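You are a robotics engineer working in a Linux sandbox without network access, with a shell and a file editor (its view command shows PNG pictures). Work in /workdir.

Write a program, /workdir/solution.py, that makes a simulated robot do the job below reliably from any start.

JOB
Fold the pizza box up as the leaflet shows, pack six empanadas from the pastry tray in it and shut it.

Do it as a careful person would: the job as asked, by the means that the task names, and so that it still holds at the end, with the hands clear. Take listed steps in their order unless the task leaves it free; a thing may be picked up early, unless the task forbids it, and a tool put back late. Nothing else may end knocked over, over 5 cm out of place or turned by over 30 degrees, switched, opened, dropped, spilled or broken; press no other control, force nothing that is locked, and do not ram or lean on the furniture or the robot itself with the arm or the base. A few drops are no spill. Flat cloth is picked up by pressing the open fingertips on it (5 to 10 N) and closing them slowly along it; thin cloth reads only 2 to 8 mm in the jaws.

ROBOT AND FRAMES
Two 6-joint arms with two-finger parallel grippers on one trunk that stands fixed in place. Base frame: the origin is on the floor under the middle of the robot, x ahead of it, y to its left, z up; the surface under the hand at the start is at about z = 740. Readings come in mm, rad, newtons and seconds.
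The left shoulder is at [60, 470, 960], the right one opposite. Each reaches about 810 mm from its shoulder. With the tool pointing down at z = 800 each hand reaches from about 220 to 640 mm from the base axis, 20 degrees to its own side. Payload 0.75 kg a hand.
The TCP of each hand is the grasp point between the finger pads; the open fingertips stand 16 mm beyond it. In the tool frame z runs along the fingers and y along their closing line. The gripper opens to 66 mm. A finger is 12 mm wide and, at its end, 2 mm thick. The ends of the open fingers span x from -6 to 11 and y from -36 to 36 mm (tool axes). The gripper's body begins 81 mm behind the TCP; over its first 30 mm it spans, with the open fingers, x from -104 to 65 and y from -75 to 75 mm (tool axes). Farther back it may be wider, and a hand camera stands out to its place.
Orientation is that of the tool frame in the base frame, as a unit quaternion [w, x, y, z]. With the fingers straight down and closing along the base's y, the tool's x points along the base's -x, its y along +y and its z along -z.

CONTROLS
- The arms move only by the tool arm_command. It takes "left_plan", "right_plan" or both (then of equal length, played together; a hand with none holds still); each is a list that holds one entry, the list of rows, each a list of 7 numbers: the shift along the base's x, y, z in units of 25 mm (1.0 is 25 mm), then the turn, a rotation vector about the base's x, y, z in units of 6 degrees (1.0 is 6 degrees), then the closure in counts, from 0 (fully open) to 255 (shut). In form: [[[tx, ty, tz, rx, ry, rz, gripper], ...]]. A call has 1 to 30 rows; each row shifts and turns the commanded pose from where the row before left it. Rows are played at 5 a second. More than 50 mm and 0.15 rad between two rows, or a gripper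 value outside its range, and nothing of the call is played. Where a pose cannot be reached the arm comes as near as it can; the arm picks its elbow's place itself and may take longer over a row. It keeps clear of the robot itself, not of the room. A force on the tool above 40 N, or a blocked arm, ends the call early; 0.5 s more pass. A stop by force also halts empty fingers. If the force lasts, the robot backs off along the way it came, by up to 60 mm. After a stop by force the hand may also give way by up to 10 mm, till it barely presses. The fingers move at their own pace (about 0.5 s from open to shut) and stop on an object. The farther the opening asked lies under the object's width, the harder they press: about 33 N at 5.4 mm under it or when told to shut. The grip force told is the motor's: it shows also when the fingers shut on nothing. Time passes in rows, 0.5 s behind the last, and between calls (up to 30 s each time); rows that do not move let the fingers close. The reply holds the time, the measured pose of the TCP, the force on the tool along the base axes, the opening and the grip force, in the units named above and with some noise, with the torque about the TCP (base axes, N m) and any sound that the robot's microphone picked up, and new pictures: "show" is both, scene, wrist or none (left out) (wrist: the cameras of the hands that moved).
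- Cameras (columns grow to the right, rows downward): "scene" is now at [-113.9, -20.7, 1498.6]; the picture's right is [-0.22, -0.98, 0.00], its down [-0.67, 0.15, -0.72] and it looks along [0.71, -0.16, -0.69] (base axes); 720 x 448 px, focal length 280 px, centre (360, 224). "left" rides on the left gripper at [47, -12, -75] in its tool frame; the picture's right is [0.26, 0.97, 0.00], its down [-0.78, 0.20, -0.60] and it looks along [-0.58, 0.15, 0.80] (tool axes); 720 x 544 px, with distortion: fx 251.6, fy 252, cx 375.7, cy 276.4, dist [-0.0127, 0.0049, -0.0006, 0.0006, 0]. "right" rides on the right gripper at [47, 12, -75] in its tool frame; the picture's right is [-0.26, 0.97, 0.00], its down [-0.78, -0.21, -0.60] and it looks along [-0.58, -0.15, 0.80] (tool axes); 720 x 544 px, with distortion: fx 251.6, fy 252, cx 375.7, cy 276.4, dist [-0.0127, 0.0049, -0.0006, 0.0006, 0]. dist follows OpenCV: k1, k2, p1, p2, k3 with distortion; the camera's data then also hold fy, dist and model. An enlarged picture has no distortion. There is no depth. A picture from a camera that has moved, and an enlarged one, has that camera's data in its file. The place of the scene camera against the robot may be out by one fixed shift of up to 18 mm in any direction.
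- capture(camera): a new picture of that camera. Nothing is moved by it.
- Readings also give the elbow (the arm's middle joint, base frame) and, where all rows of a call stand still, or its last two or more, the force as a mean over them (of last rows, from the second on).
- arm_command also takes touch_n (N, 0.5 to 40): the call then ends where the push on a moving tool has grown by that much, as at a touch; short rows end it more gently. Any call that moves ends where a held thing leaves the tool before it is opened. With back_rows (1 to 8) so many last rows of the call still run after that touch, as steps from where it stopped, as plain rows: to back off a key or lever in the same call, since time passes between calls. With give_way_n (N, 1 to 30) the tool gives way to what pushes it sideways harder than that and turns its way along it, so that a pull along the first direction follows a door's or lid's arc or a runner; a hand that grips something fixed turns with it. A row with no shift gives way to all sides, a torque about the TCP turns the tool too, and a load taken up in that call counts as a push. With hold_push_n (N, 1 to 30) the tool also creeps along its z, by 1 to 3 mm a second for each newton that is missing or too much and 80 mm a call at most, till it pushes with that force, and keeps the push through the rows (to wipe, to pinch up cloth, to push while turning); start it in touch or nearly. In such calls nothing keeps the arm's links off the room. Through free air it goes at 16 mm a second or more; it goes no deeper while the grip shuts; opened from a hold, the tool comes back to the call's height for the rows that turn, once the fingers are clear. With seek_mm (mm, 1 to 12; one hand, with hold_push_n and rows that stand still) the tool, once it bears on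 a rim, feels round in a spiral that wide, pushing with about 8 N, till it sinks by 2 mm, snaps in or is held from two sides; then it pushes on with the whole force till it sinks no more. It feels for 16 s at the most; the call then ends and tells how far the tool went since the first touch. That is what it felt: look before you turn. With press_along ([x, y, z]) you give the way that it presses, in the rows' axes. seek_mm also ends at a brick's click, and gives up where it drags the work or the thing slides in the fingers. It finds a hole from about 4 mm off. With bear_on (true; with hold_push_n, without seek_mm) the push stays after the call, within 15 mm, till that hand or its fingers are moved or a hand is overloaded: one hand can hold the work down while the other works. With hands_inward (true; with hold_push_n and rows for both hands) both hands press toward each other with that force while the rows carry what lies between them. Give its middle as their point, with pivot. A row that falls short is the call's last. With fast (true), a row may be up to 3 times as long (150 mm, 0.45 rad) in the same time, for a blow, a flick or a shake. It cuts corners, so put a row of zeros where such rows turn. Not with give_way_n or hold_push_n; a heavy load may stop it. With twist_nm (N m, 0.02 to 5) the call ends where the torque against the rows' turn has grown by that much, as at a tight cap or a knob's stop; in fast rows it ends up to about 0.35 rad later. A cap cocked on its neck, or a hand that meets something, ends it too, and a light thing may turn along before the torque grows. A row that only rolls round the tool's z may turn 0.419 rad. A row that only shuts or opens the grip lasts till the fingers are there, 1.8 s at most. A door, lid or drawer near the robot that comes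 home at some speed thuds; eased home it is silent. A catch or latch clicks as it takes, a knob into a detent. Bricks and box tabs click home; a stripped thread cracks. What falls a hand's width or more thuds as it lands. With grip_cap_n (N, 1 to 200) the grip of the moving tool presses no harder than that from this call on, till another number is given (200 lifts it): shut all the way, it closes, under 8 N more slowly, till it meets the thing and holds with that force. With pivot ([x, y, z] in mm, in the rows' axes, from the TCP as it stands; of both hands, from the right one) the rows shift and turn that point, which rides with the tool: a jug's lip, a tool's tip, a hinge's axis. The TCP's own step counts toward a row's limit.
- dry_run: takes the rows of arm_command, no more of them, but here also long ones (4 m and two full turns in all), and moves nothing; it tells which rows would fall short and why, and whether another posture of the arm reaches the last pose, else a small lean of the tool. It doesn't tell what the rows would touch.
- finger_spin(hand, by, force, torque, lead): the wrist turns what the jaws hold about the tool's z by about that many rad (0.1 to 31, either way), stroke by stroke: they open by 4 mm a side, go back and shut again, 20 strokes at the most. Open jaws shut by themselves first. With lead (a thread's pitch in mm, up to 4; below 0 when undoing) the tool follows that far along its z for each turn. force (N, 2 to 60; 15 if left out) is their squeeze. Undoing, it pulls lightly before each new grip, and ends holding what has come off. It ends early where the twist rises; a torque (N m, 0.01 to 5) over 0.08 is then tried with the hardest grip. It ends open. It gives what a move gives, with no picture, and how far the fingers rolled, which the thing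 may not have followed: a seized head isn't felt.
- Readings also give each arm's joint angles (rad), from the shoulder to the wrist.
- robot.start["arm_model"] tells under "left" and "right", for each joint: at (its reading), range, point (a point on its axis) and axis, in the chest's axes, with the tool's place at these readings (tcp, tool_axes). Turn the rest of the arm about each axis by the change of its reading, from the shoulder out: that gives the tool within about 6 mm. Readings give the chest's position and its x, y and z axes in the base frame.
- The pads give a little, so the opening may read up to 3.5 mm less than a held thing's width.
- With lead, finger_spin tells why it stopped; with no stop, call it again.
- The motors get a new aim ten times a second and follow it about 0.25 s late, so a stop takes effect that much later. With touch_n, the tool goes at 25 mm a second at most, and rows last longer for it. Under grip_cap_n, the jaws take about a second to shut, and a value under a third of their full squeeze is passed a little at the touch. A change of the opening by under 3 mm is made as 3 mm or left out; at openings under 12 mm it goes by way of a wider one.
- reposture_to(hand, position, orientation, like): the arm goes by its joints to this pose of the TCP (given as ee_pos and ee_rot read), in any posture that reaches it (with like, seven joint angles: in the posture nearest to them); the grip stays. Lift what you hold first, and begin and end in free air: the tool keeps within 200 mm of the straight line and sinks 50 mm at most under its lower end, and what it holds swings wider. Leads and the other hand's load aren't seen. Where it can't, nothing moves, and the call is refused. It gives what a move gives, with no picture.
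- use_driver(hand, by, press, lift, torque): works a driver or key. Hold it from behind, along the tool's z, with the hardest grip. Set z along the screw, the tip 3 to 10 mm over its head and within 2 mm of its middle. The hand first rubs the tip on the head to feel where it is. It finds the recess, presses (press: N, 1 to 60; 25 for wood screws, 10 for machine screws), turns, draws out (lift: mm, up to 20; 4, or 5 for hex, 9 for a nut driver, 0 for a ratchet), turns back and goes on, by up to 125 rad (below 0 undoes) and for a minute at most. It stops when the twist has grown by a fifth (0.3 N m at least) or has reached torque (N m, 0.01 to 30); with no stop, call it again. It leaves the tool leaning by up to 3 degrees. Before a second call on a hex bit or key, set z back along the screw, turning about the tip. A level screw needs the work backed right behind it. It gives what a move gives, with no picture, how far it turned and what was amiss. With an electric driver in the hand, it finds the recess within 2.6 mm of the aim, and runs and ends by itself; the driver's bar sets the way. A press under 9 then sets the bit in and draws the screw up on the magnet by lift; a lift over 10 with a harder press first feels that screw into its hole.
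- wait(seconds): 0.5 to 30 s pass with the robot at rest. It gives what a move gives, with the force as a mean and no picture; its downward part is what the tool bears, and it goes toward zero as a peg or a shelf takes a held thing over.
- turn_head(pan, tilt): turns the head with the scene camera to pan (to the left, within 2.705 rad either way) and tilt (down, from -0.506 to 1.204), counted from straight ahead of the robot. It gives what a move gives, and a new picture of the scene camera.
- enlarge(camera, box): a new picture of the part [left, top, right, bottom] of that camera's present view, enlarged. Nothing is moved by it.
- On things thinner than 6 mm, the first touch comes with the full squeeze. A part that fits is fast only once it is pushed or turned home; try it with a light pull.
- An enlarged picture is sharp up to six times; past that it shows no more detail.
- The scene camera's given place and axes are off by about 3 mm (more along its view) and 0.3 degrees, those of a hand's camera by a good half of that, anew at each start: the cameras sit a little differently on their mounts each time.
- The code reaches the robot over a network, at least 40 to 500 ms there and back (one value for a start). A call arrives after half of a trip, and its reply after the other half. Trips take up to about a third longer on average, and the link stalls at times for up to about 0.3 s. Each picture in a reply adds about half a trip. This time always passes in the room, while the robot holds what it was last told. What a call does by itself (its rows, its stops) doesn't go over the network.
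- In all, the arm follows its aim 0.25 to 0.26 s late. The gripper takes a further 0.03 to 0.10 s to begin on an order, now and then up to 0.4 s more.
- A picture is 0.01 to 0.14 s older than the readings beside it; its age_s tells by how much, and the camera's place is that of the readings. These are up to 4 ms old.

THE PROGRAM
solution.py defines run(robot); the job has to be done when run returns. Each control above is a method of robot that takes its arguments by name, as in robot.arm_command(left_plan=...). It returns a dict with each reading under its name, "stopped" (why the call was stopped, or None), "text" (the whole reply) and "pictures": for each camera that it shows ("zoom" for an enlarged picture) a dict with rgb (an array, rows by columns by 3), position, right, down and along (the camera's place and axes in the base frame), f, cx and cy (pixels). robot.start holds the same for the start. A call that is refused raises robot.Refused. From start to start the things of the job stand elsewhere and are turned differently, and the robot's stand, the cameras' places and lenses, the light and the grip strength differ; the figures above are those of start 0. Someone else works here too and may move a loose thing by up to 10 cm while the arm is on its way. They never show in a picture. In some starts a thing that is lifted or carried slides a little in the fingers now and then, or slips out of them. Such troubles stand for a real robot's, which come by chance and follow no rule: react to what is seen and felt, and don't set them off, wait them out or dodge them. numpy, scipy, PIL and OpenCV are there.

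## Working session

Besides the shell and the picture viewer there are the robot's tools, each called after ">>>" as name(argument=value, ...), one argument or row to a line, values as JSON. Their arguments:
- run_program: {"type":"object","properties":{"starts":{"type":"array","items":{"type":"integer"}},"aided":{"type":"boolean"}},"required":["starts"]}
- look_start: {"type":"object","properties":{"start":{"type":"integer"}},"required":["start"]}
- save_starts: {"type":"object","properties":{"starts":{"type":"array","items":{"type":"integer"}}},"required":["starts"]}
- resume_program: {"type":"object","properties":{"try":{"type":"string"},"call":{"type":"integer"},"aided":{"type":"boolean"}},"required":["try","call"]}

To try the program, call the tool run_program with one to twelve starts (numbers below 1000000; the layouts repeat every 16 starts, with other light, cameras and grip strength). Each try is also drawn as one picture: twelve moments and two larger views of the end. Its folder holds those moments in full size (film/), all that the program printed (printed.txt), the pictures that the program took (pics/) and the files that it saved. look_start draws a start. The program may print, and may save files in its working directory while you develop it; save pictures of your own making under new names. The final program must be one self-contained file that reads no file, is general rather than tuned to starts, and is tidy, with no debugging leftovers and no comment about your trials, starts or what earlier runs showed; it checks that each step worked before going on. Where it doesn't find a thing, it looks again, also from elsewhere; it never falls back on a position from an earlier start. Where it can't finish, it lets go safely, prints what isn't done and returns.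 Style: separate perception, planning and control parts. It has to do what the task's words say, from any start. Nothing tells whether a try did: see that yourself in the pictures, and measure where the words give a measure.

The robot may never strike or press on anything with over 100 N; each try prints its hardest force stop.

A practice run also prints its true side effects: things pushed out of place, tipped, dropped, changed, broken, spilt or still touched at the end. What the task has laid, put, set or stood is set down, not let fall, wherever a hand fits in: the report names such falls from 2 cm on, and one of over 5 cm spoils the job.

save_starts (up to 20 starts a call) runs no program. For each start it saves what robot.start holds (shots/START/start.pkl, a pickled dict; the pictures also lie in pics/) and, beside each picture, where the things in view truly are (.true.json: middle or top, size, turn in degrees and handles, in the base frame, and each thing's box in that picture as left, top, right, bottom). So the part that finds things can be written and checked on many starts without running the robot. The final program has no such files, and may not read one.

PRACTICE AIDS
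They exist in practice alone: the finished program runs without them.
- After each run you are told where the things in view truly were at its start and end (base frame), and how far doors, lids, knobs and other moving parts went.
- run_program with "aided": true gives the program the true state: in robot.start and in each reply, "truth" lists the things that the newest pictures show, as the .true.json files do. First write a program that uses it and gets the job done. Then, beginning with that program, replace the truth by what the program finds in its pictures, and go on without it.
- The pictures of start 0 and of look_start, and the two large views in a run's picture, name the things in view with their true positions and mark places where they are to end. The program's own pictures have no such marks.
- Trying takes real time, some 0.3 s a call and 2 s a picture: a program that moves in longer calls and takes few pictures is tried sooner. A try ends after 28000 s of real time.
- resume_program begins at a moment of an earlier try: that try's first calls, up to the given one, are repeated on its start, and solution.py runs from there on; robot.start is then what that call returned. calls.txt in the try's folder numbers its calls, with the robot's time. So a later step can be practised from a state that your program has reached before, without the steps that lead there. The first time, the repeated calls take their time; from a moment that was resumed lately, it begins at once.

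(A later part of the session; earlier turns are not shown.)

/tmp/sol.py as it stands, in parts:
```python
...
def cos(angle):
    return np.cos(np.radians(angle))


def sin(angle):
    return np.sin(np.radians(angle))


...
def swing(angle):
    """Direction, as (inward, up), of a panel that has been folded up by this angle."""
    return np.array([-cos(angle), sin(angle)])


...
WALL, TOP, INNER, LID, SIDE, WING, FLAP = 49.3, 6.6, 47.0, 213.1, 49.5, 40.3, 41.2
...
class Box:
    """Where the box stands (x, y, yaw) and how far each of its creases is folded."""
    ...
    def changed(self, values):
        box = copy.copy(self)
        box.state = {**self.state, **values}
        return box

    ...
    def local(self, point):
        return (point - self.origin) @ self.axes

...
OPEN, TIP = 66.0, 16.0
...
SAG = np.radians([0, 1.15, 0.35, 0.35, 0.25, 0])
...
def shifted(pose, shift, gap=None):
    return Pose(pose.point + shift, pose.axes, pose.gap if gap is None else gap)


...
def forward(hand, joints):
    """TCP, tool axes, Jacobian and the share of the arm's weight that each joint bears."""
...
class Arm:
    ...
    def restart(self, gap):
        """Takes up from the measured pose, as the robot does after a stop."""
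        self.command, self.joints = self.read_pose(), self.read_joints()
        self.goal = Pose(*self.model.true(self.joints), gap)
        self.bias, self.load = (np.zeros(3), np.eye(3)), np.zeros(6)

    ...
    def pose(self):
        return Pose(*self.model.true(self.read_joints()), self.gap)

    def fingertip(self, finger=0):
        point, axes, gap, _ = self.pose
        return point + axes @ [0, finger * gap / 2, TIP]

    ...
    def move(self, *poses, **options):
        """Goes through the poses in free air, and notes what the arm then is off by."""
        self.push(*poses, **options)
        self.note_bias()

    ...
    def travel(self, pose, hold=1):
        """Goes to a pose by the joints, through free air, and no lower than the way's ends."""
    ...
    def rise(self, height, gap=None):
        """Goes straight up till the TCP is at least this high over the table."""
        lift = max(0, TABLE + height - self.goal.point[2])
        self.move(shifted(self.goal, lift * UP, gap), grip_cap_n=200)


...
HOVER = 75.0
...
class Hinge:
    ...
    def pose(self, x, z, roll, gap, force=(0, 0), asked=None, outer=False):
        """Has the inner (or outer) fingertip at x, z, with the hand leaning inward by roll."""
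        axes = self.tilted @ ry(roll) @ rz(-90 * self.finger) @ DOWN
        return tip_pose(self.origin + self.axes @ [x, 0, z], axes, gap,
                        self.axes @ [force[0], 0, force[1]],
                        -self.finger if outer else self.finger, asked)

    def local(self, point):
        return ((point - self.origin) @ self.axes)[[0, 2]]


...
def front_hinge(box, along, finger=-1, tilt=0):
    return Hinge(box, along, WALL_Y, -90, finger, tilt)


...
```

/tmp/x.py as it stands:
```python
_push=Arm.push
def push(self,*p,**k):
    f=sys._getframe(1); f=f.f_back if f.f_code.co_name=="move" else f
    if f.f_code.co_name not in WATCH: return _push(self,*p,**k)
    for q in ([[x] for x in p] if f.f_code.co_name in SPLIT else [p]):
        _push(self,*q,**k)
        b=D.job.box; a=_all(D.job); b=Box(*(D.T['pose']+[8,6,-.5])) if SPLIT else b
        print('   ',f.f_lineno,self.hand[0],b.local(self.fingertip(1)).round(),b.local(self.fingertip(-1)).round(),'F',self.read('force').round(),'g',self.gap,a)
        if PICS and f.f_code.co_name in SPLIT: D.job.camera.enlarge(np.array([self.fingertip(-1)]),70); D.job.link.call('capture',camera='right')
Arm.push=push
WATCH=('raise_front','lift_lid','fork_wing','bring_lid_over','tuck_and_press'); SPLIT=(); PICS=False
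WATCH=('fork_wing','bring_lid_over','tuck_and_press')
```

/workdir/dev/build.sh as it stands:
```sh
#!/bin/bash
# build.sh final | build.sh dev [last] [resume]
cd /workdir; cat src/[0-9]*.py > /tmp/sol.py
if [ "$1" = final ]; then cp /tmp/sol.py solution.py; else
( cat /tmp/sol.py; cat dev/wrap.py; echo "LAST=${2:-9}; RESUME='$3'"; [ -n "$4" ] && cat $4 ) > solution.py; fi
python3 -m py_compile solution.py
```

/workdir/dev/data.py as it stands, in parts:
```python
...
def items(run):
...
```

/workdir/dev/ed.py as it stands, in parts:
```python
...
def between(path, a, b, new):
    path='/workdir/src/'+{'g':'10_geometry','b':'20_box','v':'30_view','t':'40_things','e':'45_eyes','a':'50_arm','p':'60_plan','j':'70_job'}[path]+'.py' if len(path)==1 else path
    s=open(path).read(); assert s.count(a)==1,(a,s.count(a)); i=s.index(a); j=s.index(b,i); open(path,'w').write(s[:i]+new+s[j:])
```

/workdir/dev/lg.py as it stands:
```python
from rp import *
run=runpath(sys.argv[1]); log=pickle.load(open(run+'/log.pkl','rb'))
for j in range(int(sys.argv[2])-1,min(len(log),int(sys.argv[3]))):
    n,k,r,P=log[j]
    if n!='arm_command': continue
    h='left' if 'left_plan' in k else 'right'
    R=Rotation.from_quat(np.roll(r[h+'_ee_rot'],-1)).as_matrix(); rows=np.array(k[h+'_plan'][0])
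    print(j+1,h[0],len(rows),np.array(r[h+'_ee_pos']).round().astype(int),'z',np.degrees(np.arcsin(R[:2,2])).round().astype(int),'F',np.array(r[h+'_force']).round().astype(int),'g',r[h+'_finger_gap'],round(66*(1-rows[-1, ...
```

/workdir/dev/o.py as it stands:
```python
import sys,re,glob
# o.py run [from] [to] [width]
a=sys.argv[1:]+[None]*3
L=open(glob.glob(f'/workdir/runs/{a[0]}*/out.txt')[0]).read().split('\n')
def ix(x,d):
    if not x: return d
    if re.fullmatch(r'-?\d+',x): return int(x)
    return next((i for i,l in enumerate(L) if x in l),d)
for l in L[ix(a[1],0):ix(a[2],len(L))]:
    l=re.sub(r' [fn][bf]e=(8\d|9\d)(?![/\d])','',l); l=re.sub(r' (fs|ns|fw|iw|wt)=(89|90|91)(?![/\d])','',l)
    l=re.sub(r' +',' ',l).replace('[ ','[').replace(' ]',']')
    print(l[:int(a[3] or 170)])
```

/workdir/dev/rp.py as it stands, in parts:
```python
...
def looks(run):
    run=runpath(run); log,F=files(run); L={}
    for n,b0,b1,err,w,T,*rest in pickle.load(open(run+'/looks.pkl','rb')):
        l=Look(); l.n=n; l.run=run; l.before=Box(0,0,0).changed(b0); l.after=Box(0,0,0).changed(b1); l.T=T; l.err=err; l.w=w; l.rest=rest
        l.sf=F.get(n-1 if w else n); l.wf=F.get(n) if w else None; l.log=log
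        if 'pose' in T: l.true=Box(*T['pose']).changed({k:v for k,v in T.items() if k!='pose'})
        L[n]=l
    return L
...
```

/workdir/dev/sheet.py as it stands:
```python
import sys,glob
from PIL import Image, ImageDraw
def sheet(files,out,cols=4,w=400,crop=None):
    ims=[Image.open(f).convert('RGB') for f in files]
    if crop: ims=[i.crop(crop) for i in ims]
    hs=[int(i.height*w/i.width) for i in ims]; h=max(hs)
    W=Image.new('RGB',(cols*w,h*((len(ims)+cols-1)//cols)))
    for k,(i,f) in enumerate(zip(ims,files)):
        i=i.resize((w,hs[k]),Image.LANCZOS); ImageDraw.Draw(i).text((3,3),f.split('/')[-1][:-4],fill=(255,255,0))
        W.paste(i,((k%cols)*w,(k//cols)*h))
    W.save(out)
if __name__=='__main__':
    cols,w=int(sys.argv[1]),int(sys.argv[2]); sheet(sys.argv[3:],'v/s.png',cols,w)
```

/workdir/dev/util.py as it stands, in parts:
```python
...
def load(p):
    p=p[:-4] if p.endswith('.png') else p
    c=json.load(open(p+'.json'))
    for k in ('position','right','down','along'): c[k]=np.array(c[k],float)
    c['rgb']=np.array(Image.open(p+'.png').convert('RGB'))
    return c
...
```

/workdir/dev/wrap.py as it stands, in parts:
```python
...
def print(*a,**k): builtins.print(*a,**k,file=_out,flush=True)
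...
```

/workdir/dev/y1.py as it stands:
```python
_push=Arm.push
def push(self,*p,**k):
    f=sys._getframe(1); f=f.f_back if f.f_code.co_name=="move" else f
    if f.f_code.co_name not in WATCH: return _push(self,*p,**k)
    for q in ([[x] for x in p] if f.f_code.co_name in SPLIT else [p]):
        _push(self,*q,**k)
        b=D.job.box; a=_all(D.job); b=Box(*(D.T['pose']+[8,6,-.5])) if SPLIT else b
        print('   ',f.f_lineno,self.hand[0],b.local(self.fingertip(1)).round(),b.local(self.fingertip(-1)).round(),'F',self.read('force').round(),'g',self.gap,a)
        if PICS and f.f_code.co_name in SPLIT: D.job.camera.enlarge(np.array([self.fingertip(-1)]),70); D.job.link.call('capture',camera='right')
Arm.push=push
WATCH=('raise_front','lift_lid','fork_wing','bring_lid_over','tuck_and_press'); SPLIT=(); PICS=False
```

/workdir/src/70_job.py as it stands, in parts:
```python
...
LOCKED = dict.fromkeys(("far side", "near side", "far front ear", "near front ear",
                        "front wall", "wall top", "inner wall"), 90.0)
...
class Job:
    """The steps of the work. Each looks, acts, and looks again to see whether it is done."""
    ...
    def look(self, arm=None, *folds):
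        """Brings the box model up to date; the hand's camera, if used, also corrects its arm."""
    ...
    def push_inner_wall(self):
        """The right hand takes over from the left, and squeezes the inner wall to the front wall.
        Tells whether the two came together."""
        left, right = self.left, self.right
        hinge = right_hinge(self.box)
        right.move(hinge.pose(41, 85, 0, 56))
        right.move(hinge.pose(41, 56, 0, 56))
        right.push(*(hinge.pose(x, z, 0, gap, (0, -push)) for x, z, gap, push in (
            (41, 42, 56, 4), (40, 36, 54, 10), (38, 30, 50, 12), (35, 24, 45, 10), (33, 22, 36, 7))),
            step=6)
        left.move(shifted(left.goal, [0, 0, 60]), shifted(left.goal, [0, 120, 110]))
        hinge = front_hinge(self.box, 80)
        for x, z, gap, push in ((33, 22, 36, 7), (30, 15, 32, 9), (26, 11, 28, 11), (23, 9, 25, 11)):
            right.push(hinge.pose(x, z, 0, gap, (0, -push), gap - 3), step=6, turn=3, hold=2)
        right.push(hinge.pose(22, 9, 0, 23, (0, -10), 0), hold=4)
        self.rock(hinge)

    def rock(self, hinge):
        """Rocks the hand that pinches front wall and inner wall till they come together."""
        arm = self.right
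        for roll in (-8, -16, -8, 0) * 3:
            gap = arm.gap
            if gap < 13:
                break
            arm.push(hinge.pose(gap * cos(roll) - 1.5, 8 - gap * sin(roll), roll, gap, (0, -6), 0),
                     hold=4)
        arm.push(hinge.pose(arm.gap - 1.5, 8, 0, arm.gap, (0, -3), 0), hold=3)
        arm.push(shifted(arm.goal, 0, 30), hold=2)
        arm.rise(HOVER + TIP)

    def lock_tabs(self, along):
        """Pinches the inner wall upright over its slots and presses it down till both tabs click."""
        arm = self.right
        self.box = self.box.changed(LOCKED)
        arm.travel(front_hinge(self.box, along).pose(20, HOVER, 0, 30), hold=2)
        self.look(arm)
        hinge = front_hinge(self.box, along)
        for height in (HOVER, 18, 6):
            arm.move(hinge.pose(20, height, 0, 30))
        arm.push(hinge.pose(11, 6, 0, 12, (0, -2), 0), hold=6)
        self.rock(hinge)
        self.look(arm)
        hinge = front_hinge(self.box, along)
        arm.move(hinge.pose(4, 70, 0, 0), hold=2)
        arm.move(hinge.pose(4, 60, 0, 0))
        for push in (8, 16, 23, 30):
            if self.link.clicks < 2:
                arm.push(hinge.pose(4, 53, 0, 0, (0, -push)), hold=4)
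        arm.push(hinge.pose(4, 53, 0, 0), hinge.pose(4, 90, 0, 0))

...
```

```bash
cd /workdir/dev; python3 lg.py 078_start5 44 52; python3 lg.py 078_start5 63 79; python3 lg.py 078_start5 240 252; echo; python3 lg.py 071_start5 314 329
```

```text
44 r 4 [ 474 -164  762] z [ 2 -6] F [-4 -1  7] g 29.4 29 f 3  
45 r 3 [ 476 -163  761] z [ 2 -6] F [-6 -6 12] g 25.9 25 f 7  
46 r 3 [ 476 -162  760] z [ 2 -6] F [-9 -6 16] g 24.6 22 f 18  
47 r 5 [ 476 -159  760] z [ 3 -6] F [-4 -3  2] g 8.3 0 f 26  
48 r 4 [ 479 -150  769] z [ 3 -5] F [-4 -3 -2] g 8.3 0 f 26  
49 r 3 [ 480 -150  769] z [ 3 -6] F [-2 -1 -2] g 30.4 30 f 0  
50 r 4 [ 477 -152  830] z [ 3 -6] F [ 1  0 -3] g 30.4 30 f 0  
52 l 2 [322 -57 900] z [ 10 -44] F [ 3 -5 -2] g 9.0 8 f 0  
63 r 2 [ 404 -151  828] z [ 3 -5] F [-4 -4  0] g 30.1 30 f 0  
64 r 4 [ 401 -155  771] z [ 3 -6] F [1 1 1] g 30.1 30 f 0  
65 r 2 [ 400 -156  758] z [ 2 -6] F [-4 -5  8] g 30.4 30 f 1  
66 r 7 [ 400 -151  758] z [ 3 -5] F [-5 -5  7] g 8.0 0 f 32  
67 r 4 [ 403 -144  759] z [ 3 -5] F [-4 -4  1] g 8.0 0 f 32  
68 r 3 [ 403 -142  763] z [ 3 -4] F [ 2  0 -3] g 30.1 30 f 0  
69 r 4 [ 404 -143  831] z [ 4 -5] F [-1  0 -2] g 30.1 30 f 0  
72 r 3 [ 407 -144  822] z [ 3 -5] F [-4 -4  0] g 0.0 0 f 24  
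73 r 2 [ 407 -144  812] z [ 3 -5] F [0 1 1] g 0.0 0 f 24  
74 r 5 [ 407 -145  808] z [ 3 -5] F [ 0 -1 17] g 0.0 0 f 24  
75 r 5 [ 407 -145  809] z [ 3 -5] F [ 0 -4 20] g 0.0 0 f 24  
76 r 5 [ 407 -145  809] z [ 3 -5] F [ 1 -3 26] g 0.0 0 f 24  
77 r 5 [ 407 -145  809] z [ 3 -5] F [ 2 -2 35] g 0.0 0 f 24  
78 r 7 [ 408 -143  842] z [ 3 -5] F [ 0 -1 -3] g 0.0 0 f 24  
79 r 2 [ 408 -143  866] z [ 3 -6] F [ 0  0 -3] g 0.0 0 f 24  
240 r 4 [ 478 -134  768] z [ 3 -6] F [1 0 1] g 30.1 30 f 0  
241 r 2 [ 475 -136  759] z [ 3 -6] F [2 1 1] g 30.1 30 f 0  
242 r 7 [ 475 -136  759] z [ 3 -6] F [-4 -2  4] g 8.3 0 f 32  
243 r 4 [ 476 -134  760] z [ 2 -6] F [-6 -5  1] g 8.3 0 f 32  
244 r 3 [ 479 -132  766] z [ 3 -6] F [ 2  1 -2] g 30.4 30 f 0  
245 r 4 [ 480 -132  833] z [ 3 -6] F [-1  0 -2] g 30.4 30 f 0  
248 r 3 [ 479 -132  826] z [ 4 -6] F [1 1 2] g 0.0 0 f 23  
249 r 2 [ 477 -135  811] z [ 3 -6] F [0 1 2] g 0.0 0 f 23  
250 r 5 [ 477 -135  808] z [ 2 -6] F [-2 -2 12] g 0.0 0 f 23  
251 r 4 [ 482 -131  848] z [ 3 -6] F [ 0  0 -3] g 0.0 0 f 23  

314 r 17 [ 399 -162  829] z [ 3 -6] F [4 4 0] g 30.4 30 f 0  
317 r 2 [ 400 -160  825] z [ 3 -5] F [ 0 -1  1] g 30.4 30 f 0  
318 r 4 [ 396 -162  770] z [ 3 -5] F [0 0 1] g 30.4 30 f 0  
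319 r 2 [ 395 -162  758] z [ 2 -5] F [-6 -5 12] g 30.7 30 f 1  
320 r 7 [ 398 -159  758] z [ 3 -5] F [-6 -6 13] g 8.3 0 f 32  
321 r 3 [ 404 -155  760] z [ 4 -4] F [-1  0 -2] g 30.1 30 f 0  
322 r 4 [ 407 -157  825] z [ 4 -5] F [-1  0 -4] g 30.1 30 f 0  
325 r 3 [ 408 -162  823] z [ 3 -5] F [1 0 2] g 0.0 0 f 23  
326 r 2 [ 403 -168  808] z [ 3 -6] F [1 1 6] g 0.0 0 f 23  
327 r 4 [ 401 -165  840] z [ 3 -6] F [ 0  0 -3] g 0.0 0 f 23  
```

```bash
cd /workdir/dev; cat > t1.py <<'E'
from rp import *
for run,lo,hi in (('078_start5',50,253),('071_start5',310,330)):
  L=looks(run)
  for n,l in L.items():
    if lo<n<hi and (l.w or n in(252,58,328)):
        T=l.T; a,b,c=T['front wall'],T['wall top'],T['inner wall']; foot=WALL*swing(a)+TOP*swing(a+b)+50*swing(a+b+c)
        nx=l.log[n+2][2]; 
        print(n,a,b,c,'foot',foot.round(2),'tcp-box',np.round(Box(*T['pose']).local(np.array(nx.get('right_ee_pos',[0,0,0]))),1))
E
python3 t1.py; grep -h -A3 "click" ../runs/0[3-6]*/out.txt ../runs/0[3-6]*/printed.txt 2>/dev/null | head -20 | cut -c1-160; ls *.py | tr '\n' ' '
```

```text
58 89.7 69.9 108.2 foot [7.8 1.6] tcp-box [-394.1  267.3 -740. ]
62 89.7 69.9 108.2 foot [7.8 1.6] tcp-box [  1.9 101.8  17.5]
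71 89.8 69.8 108.4 foot [7.8 1.6] tcp-box [  5.6 105.9  68.5]
86 89.7 70.1 107.8 foot [8.  1.6] tcp-box [ 60.2 106.9  18.1]
95 89.8 69.8 108.5 foot [7.7 1.6] tcp-box [ 65.3 104.8  69.1]
112 89.7 70.0 108.0 foot [7.9 1.6] tcp-box [-58.7 102.7  17.8]
121 89.8 69.8 108.4 foot [7.8 1.6] tcp-box [-52.8 104.6  68.6]
138 89.7 70.0 107.9 foot [8.  1.6] tcp-box [  2.2 106.5  18.3]
147 89.7 69.9 108.2 foot [7.8 1.6] tcp-box [  4.3 103.7  67.5]
164 89.7 69.8 108.1 foot [8.  1.6] tcp-box [ 64.7 107.1  18.7]
173 89.8 69.9 108.3 foot [7.8 1.6] tcp-box [ 63.3 107.4  68.4]
188 89.7 70.0 107.8 foot [8.1 1.6] tcp-box [-57.4 105.5  17.6]
197 89.7 70.0 107.9 foot [8.  1.6] tcp-box [-56.1 106.5  67.9]
212 89.7 70.2 107.3 foot [8.4 1.6] tcp-box [  2.4 106.6  18.1]
221 89.7 69.9 108.3 foot [7.8 1.6] tcp-box [  4.3 106.4  68.5]
238 89.7 70.0 107.9 foot [8.  1.6] tcp-box [ 62.2 106.   19.1]
247 89.6 75.2 103.6 foot [7.4 1.1] tcp-box [ 62.7 105.9  68. ]
252 89.5 80.6 98.5 foot [7.3 0.5] tcp-box [-411.9  248.4 -740. ]
316 89.6 77.5 101.5 foot [7.3 0.8] tcp-box [  0.2 105.7  17.9]
324 89.5 79.4 99.6 foot [7.4 0.6] tcp-box [  1.6 106.1 100.4]
328 89.5 80.7 98.4 foot [7.3 0.4] tcp-box [-395.1  280.3 -740. ]
_a.py base.py c1.py c2.py c3.py c4.py ctl.py data.py e1.py e10.py e11.py e12.py e13.py e14.py e15.py e16.py e17.py e18.py e19.py e2.py e20.py e21.py e22.py e23.py e24.py e25.py e26.py e27.py e28.py e29.py e3.py e30.py e31.py e32.py e33.py e34.py e35.py e36.py e37.py e38.py e39.py e4.py e40.py e41.py e42.py e43.py e5.py e6.py e7.py e8.py e9.py ed.py flat.py g1.py g2.py harness.py k1.py kin.py lg.py o.py r1.py r2.py r3.py rp.py sheet.py sk.py sm.py t1.py t10.py t11.py t2.py t3.py t4.py t5.py t6.py t7.py t8.py t9.py top.py util.py wrap.py x1.py x10.py x11.py x2.py x3.py x4.py x5.py x6.py x7.py x8.py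 x9.py y1.py y2.py 
```

```bash
cd /workdir; cat > /tmp/e.py <<'E'
import sys; sys.path.insert(0,'dev'); from ed import *
between('j','''    def rock(self, hinge):''','''        self.look(arm)
        hinge = front_hinge(self.box, along)
        arm.move(hinge.pose(4, 70''','''    def seat_tabs(self, hinge):
        """Rocks the hand that pinches front wall and inner wall till they come together. It then
        bears down and eases the pinch, so that the tabs creep back till they drop into their slots.
        """
        arm = self.right
        for roll in (-8, -16, -8, 0) * 3:
            gap = arm.gap
            if gap < 13:
                break
            arm.push(hinge.pose(gap * cos(roll) - 1.5, 8 - gap * sin(roll), roll, gap, (0, -6), 0),
                     hold=4)
        x, z = hinge.local(arm.fingertip(hinge.finger))
        for squeeze in (200, 24, 18, 14, 10, 7, 4):
            arm.push(hinge.pose(x, z, 0, 8, (0, -14), 0), hold=2, grip_cap_n=squeeze)
        arm.push(shifted(arm.goal, 0, 30), hold=2, grip_cap_n=200)
        arm.rise(HOVER + TIP)

    def lock_tabs(self, along):
        """Pinches the inner wall upright over its slots and presses it down till both tabs click."""
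        arm = self.right
        self.box = self.box.changed(LOCKED)
        arm.travel(front_hinge(self.box, along).pose(20, HOVER, 0, 30), hold=2)
        self.look(arm)
        hinge = front_hinge(self.box, along)
        for height in (HOVER, 26, 14):
            arm.move(hinge.pose(20, height, 0, 30))
        arm.push(hinge.pose(8, 14, 0, 8, asked=0), hold=6)
        self.seat_tabs(hinge)
''')
sub('j','''        self.rock(hinge)
''','''        self.seat_tabs(hinge)
''')
sub('j','''        for push in (8, 16, 23, 30):''','''        for push in (6, 13, 20):''')
E
python3 /tmp/e.py; (cat dev/y1.py; cat <<'E'
WATCH=('seat_tabs','lock_tabs')
def t(self):
    for a in self.link.arms: a.restart(30); a.command=forward(a.hand,a.joints-SAG*forward(a.hand,a.joints)[3])[:2]
    self.link.clicks=0; self.look(); self.lock_tabs(0)
Job.fold_lid=t
E
) > /tmp/x.py; bash dev/build.sh dev 5 /workdir/runs/078_start5/ck4.pkl /tmp/x.py
```

```text
(no output)
```

>>> resume_program(
  try="078_start5",
  call=499,
  aided=true,
)

```text
start 5: the program ran to its end; ended at 1110 s after 43 calls; force stops 0; side effects: none; picture: runs/079_start5/film.png
truly, at the start (base frame, mm): pizza box middle [397.0, -354.0, 741.0], turned 180.0 degrees; empanada middle [448.0, -16.0, 758.0], turned -89.0 degrees; pizza box inside top [397.0, -356.0, 743.0], turned 180.0 degrees; empanada middle [531.0, -18.0, 758.0], turned -96.0 degrees; empanada middle [368.0, 103.0, 758.0], turned -88.0 degrees; empanada middle [365.0, -13.0, 758.0], turned -95.0 degrees; empanada middle [534.0, 98.0, 758.0], turned -90.0 degrees; empanada middle [451.0, 100.0, 758.0], turned -94.0 degrees; pizza box front wall middle [397.0, -218.0, 741.0], turned to -0.0 degrees (shut 90.0, open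 0.0); pizza box wall top middle [397.0, -190.0, 741.0], turned to -0.0 degrees (shut 90.0, open 0.0); pizza box inner wall middle [397.0, -163.0, 741.0], turned to 0.0 degrees (shut 90.0, open 0.0); pizza box right front ear middle [246.0, -216.0, 741.0], turned to 0.0 degrees (shut 90.0, open 0.0); pizza box right side middle [245.0, -354.0, 741.0], turned to 0.0 degrees (shut 90.0, open 0.0); pizza box left front ear middle [548.0, -217.0, 741.0], turned to 0.0 degrees (shut 90.0, open 0.0); pizza box left side middle [548.0, -354.0, 741.0], turned to 0.0 degrees (shut 90.0, open 0.0); pastry tray middle [450.0, 42.0, 746.0], turned -92.0 degrees
truly, at the end (base frame, mm): pizza box middle [400.0, -256.0, 742.0], turned -178.0 degrees; empanada middle [448.0, -16.0, 758.0], turned -89.0 degrees; pizza box inside top [400.0, -257.0, 743.0], turned -178.0 degrees; empanada middle [531.0, -18.0, 758.0], turned -96.0 degrees; empanada middle [368.0, 103.0, 758.0], turned -88.0 degrees; empanada middle [365.0, -13.0, 758.0], turned -95.0 degrees; empanada middle [534.0, 98.0, 758.0], turned -90.0 degrees; empanada middle [451.0, 100.0, 758.0], turned -94.0 degrees; pizza box wall top middle [397.0, -147.0, 791.0], turned to 81.3 degrees (shut 90.0, open 0.0); pizza box inner wall middle [397.0, -151.0, 768.0], turned to 97.8 degrees (shut 90.0, open 0.0); pizza box front wall middle [396.0, -144.0, 766.0], turned to 89.5 degrees (shut 90.0, open 0.0); pizza box left front ear middle [494.0, -144.0, 766.0], turned to 89.6 degrees (shut 90.0, open 0.0); pizza box right front ear middle [299.0, -151.0, 766.0], turned to 89.6 degrees (shut 90.0, open 0.0); pizza box left side middle [527.0, -251.0, 766.0], turned to 89.9 degrees (shut 90.0, open 0.0); pizza box right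 side middle [274.0, -260.0, 766.0], turned to 89.8 degrees (shut 90.0, open 0.0); pastry tray middle [450.0, 42.0, 746.0], turned -92.0 degrees
truly, parts that move: pizza box front wall turns from 90 (shut) to 0 (open) degrees: -0 at the start, -0 to 91.6 on the way, 89.5 at the end; pizza box wall top turns from 90 (shut) to 0 (open) degrees: -0 at the start, -0 to 97.3 on the way, 81.3 at the end; pizza box inner wall turns from 90 (shut) to 0 (open) degrees: 0 at the start, 0 to 109.5 on the way, 97.8 at the end; pizza box right front ear turns from 90 (shut) to 0 (open) degrees: 0 at the start, 0 to 99.3 on the way, 89.6 at the end; pizza box right side turns from 90 (shut) to 0 (open) degrees: 0 at the start, 0 to 90.1 on the way, 89.8 at the end; pizza box left front ear turns from 90 (shut) to 0 (open) degrees: 0 at the start, 0 to 100 on the way, 89.6 at the end; pizza box left side turns from 90 (shut) to 0 (open) degrees: 0 at the start, 0 to 90.1 on the way, 89.9 at the end; pizza box lid flap turns from 90 (shut) to 0 (open) degrees: 0.2 at the start, 0.2 to 0.2 on the way, 0.2 at the end
```

```bash
cd /workdir; python3 dev/o.py 079
```

```text
== folding the flap and raising the back wall
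 look#1 408,-252,1 e[-7.9 -10.3 0.2] s0.73 
 look#5 408,-252,1 e[7.5 5.6 -0.3] s0.75 w0.83 [0.6 -0.3 1.2] 
 1570 r [-1. 124. 78.] [-1. 94. 78.] F [1. 2. 1.] g 30.1 iw=108 wt=70 [400.2 -257.9 1.4]
 1570 r [0. 117. 25.] [0. 87. 25.] F [1. 2. 2.] g 30.1 iw=108 wt=70 [400.2 -257.9 1.4]
 1570 r [-0. 120. 11.] [-1. 90. 11.] F [1. 0. 1.] g 30.1 iw=108 wt=70 [400.2 -257.9 1.4]
 1571 r [1. 114. 14.] [1. 105. 14.] F [-3. -3. 1.] g 8.3 iw=109 wt=71 [402.6 -255.6 1.7]
 1558 r [-0. 112. 11.] [-0. 104. 11.] F [3. 1. 12.] g 8.3 iw=109 wt=71 [401.3 -256.4 1.6]
 1558 r [-0. 113. 11.] [-0. 104. 11.] F [3. 0. 10.] g 8.3 iw=109 wt=71 [401.3 -256.4 1.6]
 1558 r [-0. 113. 11.] [-0. 104. 11.] F [2. 0. 9.] g 8.3 iw=109 wt=71 [401.3 -256.4 1.6]
 1558 r [-0. 113. 11.] [-0. 104. 11.] F [3. 2. 8.] g 8.6 iw=108 wt=72 [401.3 -256.4 1.6]
 1558 r [-0. 113. 11.] [-0. 104. 11.] F [5. 2. 9.] g 9.0 iw=105 wt=75 [401.3 -256.4 1.6]
 1558 r [-1. 113. 10.] [-1. 104. 10.] F [4. 2. 8.] g 9.0 iw=101 wt=79 [400.6 -256.4 1.7]
 1558 r [-3. 112. 7.] [-3. 103. 8.] F [3. 1. 6.] g 9.3 iw=100 wt=80 [400.4 -256.9 1.8]
 1559 r [2. 129. 17.] [2. 99. 17.] F [1. 1. -2.] g 29.8 iw=99 wt=80 [400.2 -255.9 1.9]
 look#32 408,-250,2 e[7.4 5.7 -0.3] s0.76 w0.88 [0.4 -0.1 0.8] 
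 1575 r [-0. 106. 67.] [-0. 106. 67.] F [0. 1. 2.] g 0.0 iw=99 wt=80 [400.2 -255.9 1.9]
 1576 r [1. 107. 60.] [1. 107. 60.] F [1. 0. 2.] g 0.0 iw=99 wt=80 [400.2 -255.9 1.9]
 !!#37 heard: click, click
 1579 r [0. 106. 55.] [0. 106. 55.] F [0. -2. 17.] g 0.0 iw=98 wt=81 [400.2 -255.9 1.9]
 1580 r [-0. 110. 93.] [-0. 110. 93.] F [-0. 0. -2.] g 0.0 iw=98 wt=81 [400.3 -255.6 2.1]
CK5 call 41 t 1110 real 56 iw=98 wt=81 [400.3 -255.6 2.1]
DONE ([], [[450.0, 42.0]])
END real 57 cpu 3
```

```bash
cd /workdir; (cat dev/y1.py; echo "WATCH=('bring_lid_over','tuck_and_press')") > /tmp/x.py; bash dev/build.sh dev 8 /workdir/runs/078_start5/ck5.pkl /tmp/x.py; sed -n 815,819p runs/078_start5/calls.txt
```

```text
815 1689.2 s arm_command
816 1692.2 s arm_command
817 1693.3 s wait
818 1693.4 s capture
819 1693.6 s capture
```

>>> resume_program(
  try="078_start5",
  call=817,
  aided=true,
)

```text
start 5: the program ran to its end; ended at 2405 s after 331 calls; force stops 5, the hardest at 48 N; side effects: emp was dropped, not set down; empanada was let fall 7 cm into its place; picture: runs/080_start5/film.png
truly, at the start (base frame, mm): pizza box middle [397.0, -354.0, 741.0], turned 180.0 degrees; empanada middle [448.0, -16.0, 758.0], turned -89.0 degrees; pizza box inside top [397.0, -356.0, 743.0], turned 180.0 degrees; empanada middle [531.0, -18.0, 758.0], turned -96.0 degrees; empanada middle [368.0, 103.0, 758.0], turned -88.0 degrees; empanada middle [365.0, -13.0, 758.0], turned -95.0 degrees; empanada middle [534.0, 98.0, 758.0], turned -90.0 degrees; empanada middle [451.0, 100.0, 758.0], turned -94.0 degrees; pizza box front wall middle [397.0, -218.0, 741.0], turned to -0.0 degrees (shut 90.0, open 0.0); pizza box wall top middle [397.0, -190.0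, 741.0], turned to -0.0 degrees (shut 90.0, open 0.0); pizza box inner wall middle [397.0, -163.0, 741.0], turned to 0.0 degrees (shut 90.0, open 0.0); pizza box right front ear middle [246.0, -216.0, 741.0], turned to 0.0 degrees (shut 90.0, open 0.0); pizza box right side middle [245.0, -354.0, 741.0], turned to 0.0 degrees (shut 90.0, open 0.0); pizza box left front ear middle [548.0, -217.0, 741.0], turned to 0.0 degrees (shut 90.0, open 0.0); pizza box left side middle [548.0, -354.0, 741.0], turned to 0.0 degrees (shut 90.0, open 0.0); pastry tray middle [450.0, 42.0, 746.0], turned -92.0 degrees
truly, at the end (base frame, mm): pizza box middle [402.0, -216.0, 741.0], turned -176.0 degrees; empanada middle [461.0, -137.0, 757.0], turned 176.0 degrees; empanada middle [347.0, -163.0, 757.0], turned 4.0 degrees
truly, parts that move: pizza box front wall turns from 90 (shut) to 0 (open) degrees: -0 at the start, -0 to 90.6 on the way, 89.5 at the end; pizza box wall top turns from 90 (shut) to 0 (open) degrees: -0 at the start, -0 to 81.2 on the way, 81.2 at the end; pizza box inner wall turns from 90 (shut) to 0 (open) degrees: 0 at the start, 0 to 98.3 on the way, 98 at the end; pizza box right front ear turns from 90 (shut) to 0 (open) degrees: 0 at the start, 0 to 90.8 on the way, 89.6 at the end; pizza box right side turns from 90 (shut) to 0 (open) degrees: 0 at the start, 0 to 89.8 on the way, 89.5 at the end; pizza box left front ear turns from 90 (shut) to 0 (open) degrees: 0 at the start, 0 to 90.8 on the way, 89.6 at the end; pizza box left side turns from 90 (shut) to 0 (open) degrees: 0 at the start, 0 to 89.9 on the way, 89.5 at the end; pizza box lid flap turns from 90 (shut) to 0 (open) degrees: 0.2 at the start, 0.1 to 105.3 on the way, 85.7 at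 the end
```

```bash
cd /workdir; python3 dev/o.py 080 | head -120
```

```text
== folding the wings in
 look#3 409,-211,0 e[6.5 6.9 -0.1] s0.55 bw=8/6 l=11/13 
 look#7 431,-341,-0 e[5.7 5.6 -0.5] s0.62 bw=13/6 l=7/13 
 placed lid in 7
 look#11 431,-341,-0 e[5.8 5.5 -0.4] s0.67 w0.42 [-0.1 -0.4 2.1] bw=13/6 l=7/13 fw=17/22 
 stroke far wing aim 158 sq 10 full False
 look#22 426,-337,-1 e[5.7 5.4 -0.3] s0.69 w0.56 [-1.6 2.4 -1.9] bw=12/6 l=1/6 fw=59/57 
 stroke far wing aim 158 sq 11 full True
 look#33 424,-334,-1 e[6. 5.3 -0.2] s0.66 w0.51 [1. 0.6 -1.1] bw=11/6 l=-2/4 fw=99/96 
 look#37 424,-334,-1 e[5.8 5.3 -0.4] s0.64 w0.68 [0.5 0.6 2.2] bw=12/6 l=-3/4 nw=21/23 
 stop#42 right hand): the force on the tool passed its limit at 40 N stroke:1432
 stroke near wing aim 158 sq 10 full False
 look#46 426,-331,3 e[5.6 5.6 -0.3] s0.65 w0.61 [0.9 -2.2 -1.4] bw=12/5 l=-5/2 nw=45/46 WRONG
 stroke near wing aim 158 sq 11 full False
 look#57 423,-336,2 e[5.8 5.7 -0.4] s0.62 w0.75 [-0.8 -0.6 1.9] bw=12/5 l=-5/2 nw=79/78 
 stroke near wing aim 158 sq 10 full True
 look#68 424,-337,2 e[5.7 5.8 -0.4] s0.63 w0.83 [-1.1 1.4 -1.7] bw=10/5 l=-4/2 nw=96/95 
 tray [460.1 48.4] -74.0 room 628.0
 look#71 424,-337,2 e[5.8 5.8 -0.5] s0.64 bw=10/5 l=-3/2 
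 look#75 408,-209,2 e[6.4 5.9 -0.6] s0.58 bw=11/5 l=-4/2 
 placed packing in 6
 look#81 408,-210,2 e[6.6 5.5 -0.6] s0.60 w0.41 [-1.7 0.4 -2.5] bw=11/5 l=-3/2 
 look#86 409,-210,2 e[6.6 5.5 -0.4] s0.65 w0.57 [-0.2 2. -0.2] bw=9/5 l=-2/2 f=52/49 
 holding bw=5 fw=96 f=48 iw=98 l=35 nw=95 wt=81 [404.3 -217.3 3.4]
 look#96 410,-211,3 e[6.7 6.4 0.1] s0.63 bw=9/5 l=8/11 
 lifted (62,) bw=5 fw=96 f=52 iw=98 l=11 nw=95 wt=81 [403.6 -217.7 2.9]
CK6 call 102 t 1951 real 306 bw=7 fw=96 f=52 iw=98 l=11 nw=95 wt=81 [403.7 -217.2 3.1]
== packing six empanadas
 look#105 410,-211,3 e[6.3 6.4 -0.2] s0.61 bw=10/7 l=7/11 
 hover err [9.5 6.2] 2 scene err [11.3 6.2]
 grip right 44.5 True lean [0. 0.]
 carry right [376.3 -6.8] True ([(54, -61, 17, -1, 0)], [])
 look#124 410,-211,3 e[6.2 6.4 -0.1] s0.62 bw=10/7 l=7/11 
 hover err [9.5 7.9] 2 scene err [10.5 6.6]
 grip right 44.8 True lean [-0.4 8.]
 carry right [458.5 -9.4] True ([(54, -61, 17, -1, 0), (-52, -61, 17, -1, 0)], [])
 look#143 410,-211,3 e[6.2 6.4 -0.1] s0.61 bw=10/7 l=7/11 
 hover err [9.4 9.4] 3 scene err [12. 6.4]
 grip right 45.1 True lean [-2.3 27.9]
 carry right [380. 109.4] True ([(54, -61, 17, -1, 0), (-52, -61, 17, -1, 0), (57, -2, 17, -1, 0)], [])
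 look#164 410,-211,3 e[6.2 6.4 -0.2] s0.58 bw=10/7 l=7/11 
 hover err [9.2 11.2] 3 scene err [10.6 5.5]
 grip right 43.5 True lean [12.9 19.]
 stop#175 held carry:1703
 carry right [541.6 -12.5] False ([(54, -60, 17, 0, 0), (-52, -61, 17, 0, 0), (57, -2, 17, 0, 0), (63, 77, 17, -10, 0)], [[450.0, 42.0]])
 look#180 410,-211,3 e[6.2 6.5 -0.1] s0.59 bw=10/7 l=7/11 
 hover err [12.6 5.5] 2 scene err [12. 5.2]
 grip left 45.4 True lean [0.2 4.]
 carry left [463. 105.2] True ([(54, -60, 17, 0, 0), (-52, -61, 17, 0, 0), (57, -2, 17, 0, 0), (63, 77, 17, -10, 0)], [[450.0, 42.0]])
 look#204 410,-211,3 e[6.2 6.5 -0.2] s0.59 bw=10/7 l=7/11 
 hover err [6.9 5.5] 1 scene err [9.4 5.5]
 grip right 45.1 True lean [0. 0.]
 carry right [380.4 -20.5] True ([(54, -61, 17, -1, 0), (-52, -61, 17, -1, 0), (57, -2, 17, -1, 0), (63, 77, 17, -11, 0), (-51, -3, 17, 0, 0)], [])
 look#223 410,-211,3 e[6.2 6.5 -0.2] s0.59 bw=10/7 l=7/11 
 hover err [12.8 2.8] -1 scene err [12.1 5.2]
 grip left 44.2 True lean [-0.1 -12.]
 carry left [546.1 103.2] True ([(54, -60, 17, 0, 0), (-52, -61, 17, 0, 0), (57, -2, 17, 0, 0), (63, 77, 17, -10, 0), (-51, -3, 17, 0, 0)], [[449.0, 42.0]])
 look#247 410,-211,3 e[6.2 6.4 -0.1] s0.58 bw=10/7 l=7/11 
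 hover err [6.5 7.] 0 scene err [9.6 7.7]
 grip right 43.5 True lean [0. 0.]
 carry right [380.6 -18.3] True ([(55, -61, 17, -1, 0), (-53, -61, 17, 0, 0), (58, -2, 17, 0, 0), (64, 76, 17, -10, 0), (-51, -3, 17, 0, 0), (-52, 56, 17, 0, 0)], [])
 look#267 410,-210,3 e[6.5 6.5 -0.2] s0.60 bw=10/7 l=7/11 
CK7 call 269 t 2293 real 640 bw=7 fw=96 f=52 iw=98 l=11 nw=95 wt=81 [403.1 -216.3 3.]
== shutting the lid
 1782 r [0. -405. 79.] [0. -405. 79.] F [1. -1. 2.] g 0.0 bw=7 fw=96 f=52 iw=98 l=11 nw=95 wt=81 [403.1 -216.3 3.]
 1783 r [-1. -350. 27.] [-1. -350. 27.] F [-0. -2. 2.] g 0.0 bw=7 fw=96 f=52 iw=98 l=11 nw=95 wt=81 [403.1 -216.3 3.]
 1790 r [2. 61. 124.] [2. 61. 124.] F [0. -1. 2.] g 0.0 bw=49 fw=96 f=52 iw=98 l=68 nw=95 wt=81 [403.4 -216.2 2.8]
 1791 r [1. -9. 94.] [1. -9. 94.] F [4. 2. 0.] g 0.0 bw=89 fw=96 f=52 iw=98 l=70 nw=95 wt=81 [403.4 -216.3 2.9]
 over bw=89 fw=96 f=52 iw=98 l=70 nw=95 wt=81 [403.4 -216.3 2.9]
 look#287 411,-210,3 e[7.7 6.5 0.3] s0.47 w0.47 [-0.6 -0.6 -0.2] l=68/70 f=56/52 
 1801 l [-40. 144. 81.] [-40. 144. 81.] F [-4. 6. 2.] g 0.0 bw=89 fw=96 f=52 iw=98 l=70 nw=95 wt=81 [403.3 -216.3 2.8]
 1801 l [-41. 126. 80.] [-41. 126. 80.] F [-5. 7. 0.] g 0.0 bw=89 fw=96 f=52 iw=98 l=70 nw=95 wt=81 [403.3 -216.3 2.8]
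 1801 l [-39. 121. 79.] [-39. 121. 79.] F [-4. 7. 1.] g 0.0 bw=89 fw=96 f=52 iw=98 l=70 nw=95 wt=81 [403.3 -216.3 2.8]
 1804 l [-39. 114. 71.] [-39. 114. 71.] F [-3. 9. 1.] g 0.0 bw=89 fw=96 f=63 iw=98 l=70 nw=95 wt=81 [403.3 -216.3 2.8]
 1804 l [-39. 107. 66.] [-39. 107. 66.] F [-5. 12. -0.] g 0.0 bw=89 fw=96 f=76 iw=98 l=70 nw=95 wt=81 [403.7 -216.3 2.8]
 1804 l [-40. 101. 62.] [-40. 101. 62.] F [-5. 11. -1.] g 0.0 bw=89 fw=96 f=86 iw=98 l=70 nw=95 wt=81 [403.7 -216.3 2.8]
 1804 l [-40. 95. 59.] [-40. 95. 59.] F [-5. 14. -1.] g 0.0 bw=88 fw=96 f=96 iw=98 l=70 nw=95 wt=81 [404. -216.7 3.1]
 1804 l [-39. 92. 58.] [-39. 92. 58.] F [-4. 12. 1.] g 0.0 bw=88 fw=96 f=99 iw=98 l=70 nw=95 wt=81 [404. -216.7 3.1]
 1806 r [1. -9. 88.] [1. -9. 88.] F [-8. -6. 10.] g 0.0 bw=87 fw=96 f=101 iw=98 l=75 nw=95 wt=81 [404. -216.7 3.1]
 1806 r [1. -9. 80.] [1. -9. 80.] F [2. -2. 9.] g 0.0 bw=87 fw=96 f=104 iw=98 l=81 nw=95 wt=81 [404. -216.7 3.1]
 1806 r [0. -8. 73.] [0. -8. 73.] F [-1. -5. 15.] g 0.0 bw=87 fw=96 f=105 iw=98 l=85 nw=95 wt=81 [403.7 -217. 3.4]
 1806 r [1. -8. 66.] [1. -8. 66.] F [-0. -5. 15.] g 0.0 bw=87 fw=96 f=102 iw=98 l=88 nw=95 wt=81 [404. -218.3 3.6]
 1807 l [-40. 160. 132.] [-40. 160. 132.] F [4. -7. -2.] g 0.0 bw=87 fw=96 f=89 iw=98 l=90 nw=94 wt=81 [402.3 -216. 3.9]
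 1808 r [-2. -3. 55.] [-2. -3. 55.] F [-3. -4. 20.] g 0.0 bw=90 fw=96 f=89 iw=98 l=91 nw=94 wt=81 [402.3 -216. 3.9]
 1809 r [-2. -46. 134.] [-2. -46. 134.] F [0. 1. -2.] g 0.0 bw=88 fw=96 f=86 iw=98 l=94 nw=94 wt=81 [402.3 -215.7 3.8]
 tucked bw=88 fw=96 f=86 iw=98 l=94 nw=94 wt=81 [402.3 -215.7 3.8]
 look#327 410,-212,3 e[8. 3.7 -0.7] s0.45 bw=88/88 l=90/94 
 look#328 410,-210,3 e[7.3 5.7 -0.4] s0.55 bw=86/88 l=93/94 
CK8 call 329 t 2404 real 812 bw=88 fw=96 f=86 iw=98 l=94 nw=94 wt=81 [402.5 -215.9 3.7]
DONE ([(54, -61, 17, -1, 0), (-52, -61, 17, 0, 0), (58, -1, 17, -1, 0), (64, 75, 17, -7, 0), (-51, -2, 17, 0, 0), (-52, 56, 17, 0, 0)], [])
END real 813 cpu 45
```

```bash
cd /workdir; ls runs/080_start5/film | tail -5; python3 dev/sheet.py 2 700 $(ls runs/080_start5/pics/*zoom.png | sort -V | tail -1) $(ls runs/080_start5/film/* | tail -1); cd dev; python3 lg.py 080_start5 166 178; python3 - <<'E'
import pickle,numpy as np
L=pickle.load(open('/workdir/runs/080_start5/log.pkl','rb'))
n,k,r,P=L[174]; print(np.round(k['right_plan'][0],2)); print(r['text'][:900])
E
```

```text
07_2340s.png
08_2345s.png
09_2351s.png
10_2360s.png
11_2405s.png
166 r 30 [ 512 -112  900] z [ 4 16] F [-6 -5  0] g 65.9 66 f 0  
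167 r 15 [531 -23 822] z [ 3 26] F [-7 -6  1] g 65.9 66 f 0  
169 r 5 [530 -14 839] z [16 15] F [ 6  5 -1] g 60.2 60 f 0  
170 r 4 [528 -16 794] z [14 13] F [-1 -2  2] g 60.2 60 f 0  
171 r 3 [527 -14 771] z [15 14] F [-1 -1  1] g 60.2 60 f 0  
172 r 2 [527 -15 762] z [15 14] F [ 0 -2  1] g 60.2 60 f 0  
173 r 9 [527 -15 761] z [15 14] F [-6 -6  2] g 43.5 0 f 6  
174 r 2 [527 -15 761] z [15 14] F [-6 -5  2] g 43.5 0 f 5  
175 r 26 [ 425 -137  840] z [27 -1] F [-2 -1  0] g 19.2 0 f 0 STOP 
176 r 3 [ 425 -135  849] z [28  0] F [ 3  3 -1] g 56.0 56 f 0  
177 r 2 [ 425 -135  849] z [28  0] F [ 2  4 -2] g 56.0 56 f 0  
[[ 1.70e-01  1.20e-01  1.22e+00  1.90e-01 -2.20e-01 -5.00e-02  2.55e+02]
 [ 1.70e-01  1.20e-01  1.22e+00  1.90e-01 -2.20e-01 -5.00e-02  2.55e+02]
 [-2.00e-02 -5.00e-02  8.80e-01 -0.00e+00 -1.00e-02 -5.00e-02  2.55e+02]
 [-4.10e-01 -4.20e-01  1.30e-01  2.00e-02  3.00e-02 -5.80e-01  2.55e+02]
 [-3.40e-01 -3.70e-01  3.30e-01  7.00e-02 -3.00e-02 -5.90e-01  2.55e+02]
 [-3.40e-01 -3.50e-01 -3.00e-02  8.00e-02 -2.00e-02 -5.80e-01  2.55e+02]
 [-3.30e-01 -3.50e-01 -3.00e-02  7.00e-02 -2.00e-02 -5.90e-01  2.55e+02]
 [-3.30e-01 -3.50e-01 -2.00e-02  7.00e-02 -2.00e-02 -6.00e-01  2.55e+02]
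 [-3.30e-01 -3.50e-01 -2.00e-02  7.00e-02 -2.00e-02 -6.00e-01  2.55e+02]
 [-3.20e-01 -3.60e-01 -2.00e-02  7.00e-02 -2.00e-02 -6.10e-01  2.55e+02]
 [-3.20e-01 -3.60e-01 -2.00e-02  7.00e-02 -2.00e-02 -6.10e-01  2.55e+02]
 [-3.20e-01 -3.60e-01 -2.00e-02  7.00e-02 -2.00e-02 -6.10e-01  2.55e+02]
 [-3.20e-01 -3.60e-01 -2.00e-02  7.00e-02 -2.00e-02 -6.10e-01  2.55e+02]
 [-3.20e-01 -3.70e-01 -2.00e-02  6.00e-02 -2.00e-02 -6.20e-01  2.55e+02]
 [-3.30e-01 -4.10e-01 -3.00e-02  2.00e-02 -1.00e-02 -6.40e-01  2.55e+02]
 [-3.10e-01 -3.70e-01 -2.00e-02  6.00e-02 -3.00e-02 -6.20e-01  2.55e+02]
 [-3.10e-01 -3.70e-01 -2.00e-02  6.00e-02 -3.00e-02 -6.20e-01  2.55e+02]
 [-3.10e-01 -3.70e-01 -2.00e-02  6.00e-02 -3.00e-02 -6.20e-01  2.55e+02]
 [-3.10e-01 -3.70e-01 -2.00e-02  6.00e-02 -3.00e-02 -6.20e-01  2.55e+02]
 [-3.10e-01 -3.60e-01 -1.70e-01  7.00e-02 -2.00e-02 -6.10e-01  2.55e+02]
 [-3.10e-01 -3.60e-01 -1.70e-01  6.00e-02 -2.00e-02 -6.20e-01  2.55e+02]
 [-3.10e-01 -3.60e-01 -1.80e-01  6.00e-02 -2.00e-02 -6.10e-01  2.55e+02]
 [-3.10e-01 -3.70e-01 -1.80e-01  6.00e-02 -2.00e-02 -6.20e-01  2.55e+02]
 [-3.40e-01 -3.90e-01  2.20e-01  7.00e-02 -0.00e+00 -6.80e-01  2.55e+02]
 [-3.10e-01 -4.00e-01  2.40e-01  5.00e-02 -3.00e-02 -6.40e-01  2.55e+02]
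 [ 0.00e+00  0.00e+00  0.00e+00  0.00e+00  0.00e+00  0.00e+00  2.55e+02]]
time_s: 2100.9
left_ee_pos: [255.0, 556.3, 984.7]
left_ee_rot: [-0.022, 0.742, 0.67, -0.001]
left_force: [-0.4, 0.3, -0.2]
left_ft_torque: [0.0, -0.02, -0.01]
left_finger_gap: 65.6
left_finger_force: 0.1
left_joint angles: [-0.379, -0.443, 0.0, 2.257, -0.04, 1.344, -2.042]
left_elbow: [-9.9, 441.8, 1257.0]
right_ee_pos: [425.0, -137.2, 840.2]
right_ee_rot: [0.217, -0.347, 0.908, -0.091]
right_force: [-1.5, -0.8, 0.5]
right_ft_torque: [0.07, 0.03, 0.01]
right_finger_gap: 19.2
right_finger_force: 0.0
right_joint angles: [0.888, 0.487, 0.0, 1.726, -0.588, 0.717, 0.565]
right_elbow: [181.8, -319.8, 1196.9]
right joints allow a turn about the tool's z of: [2.443, -3.491]
chest position: [-0.2, 0.2, 960.0]
chest axes: [[1.0, 0.0, 0.0], [0.0, 1.0, 0.0], [0.0, 0.0, 1.0]]
head pan, tilt: [-0.202, 0.85]
stops so far: 5, the hardest at 48 N
stopped in row 17 (right hand): the held thing left the to
```

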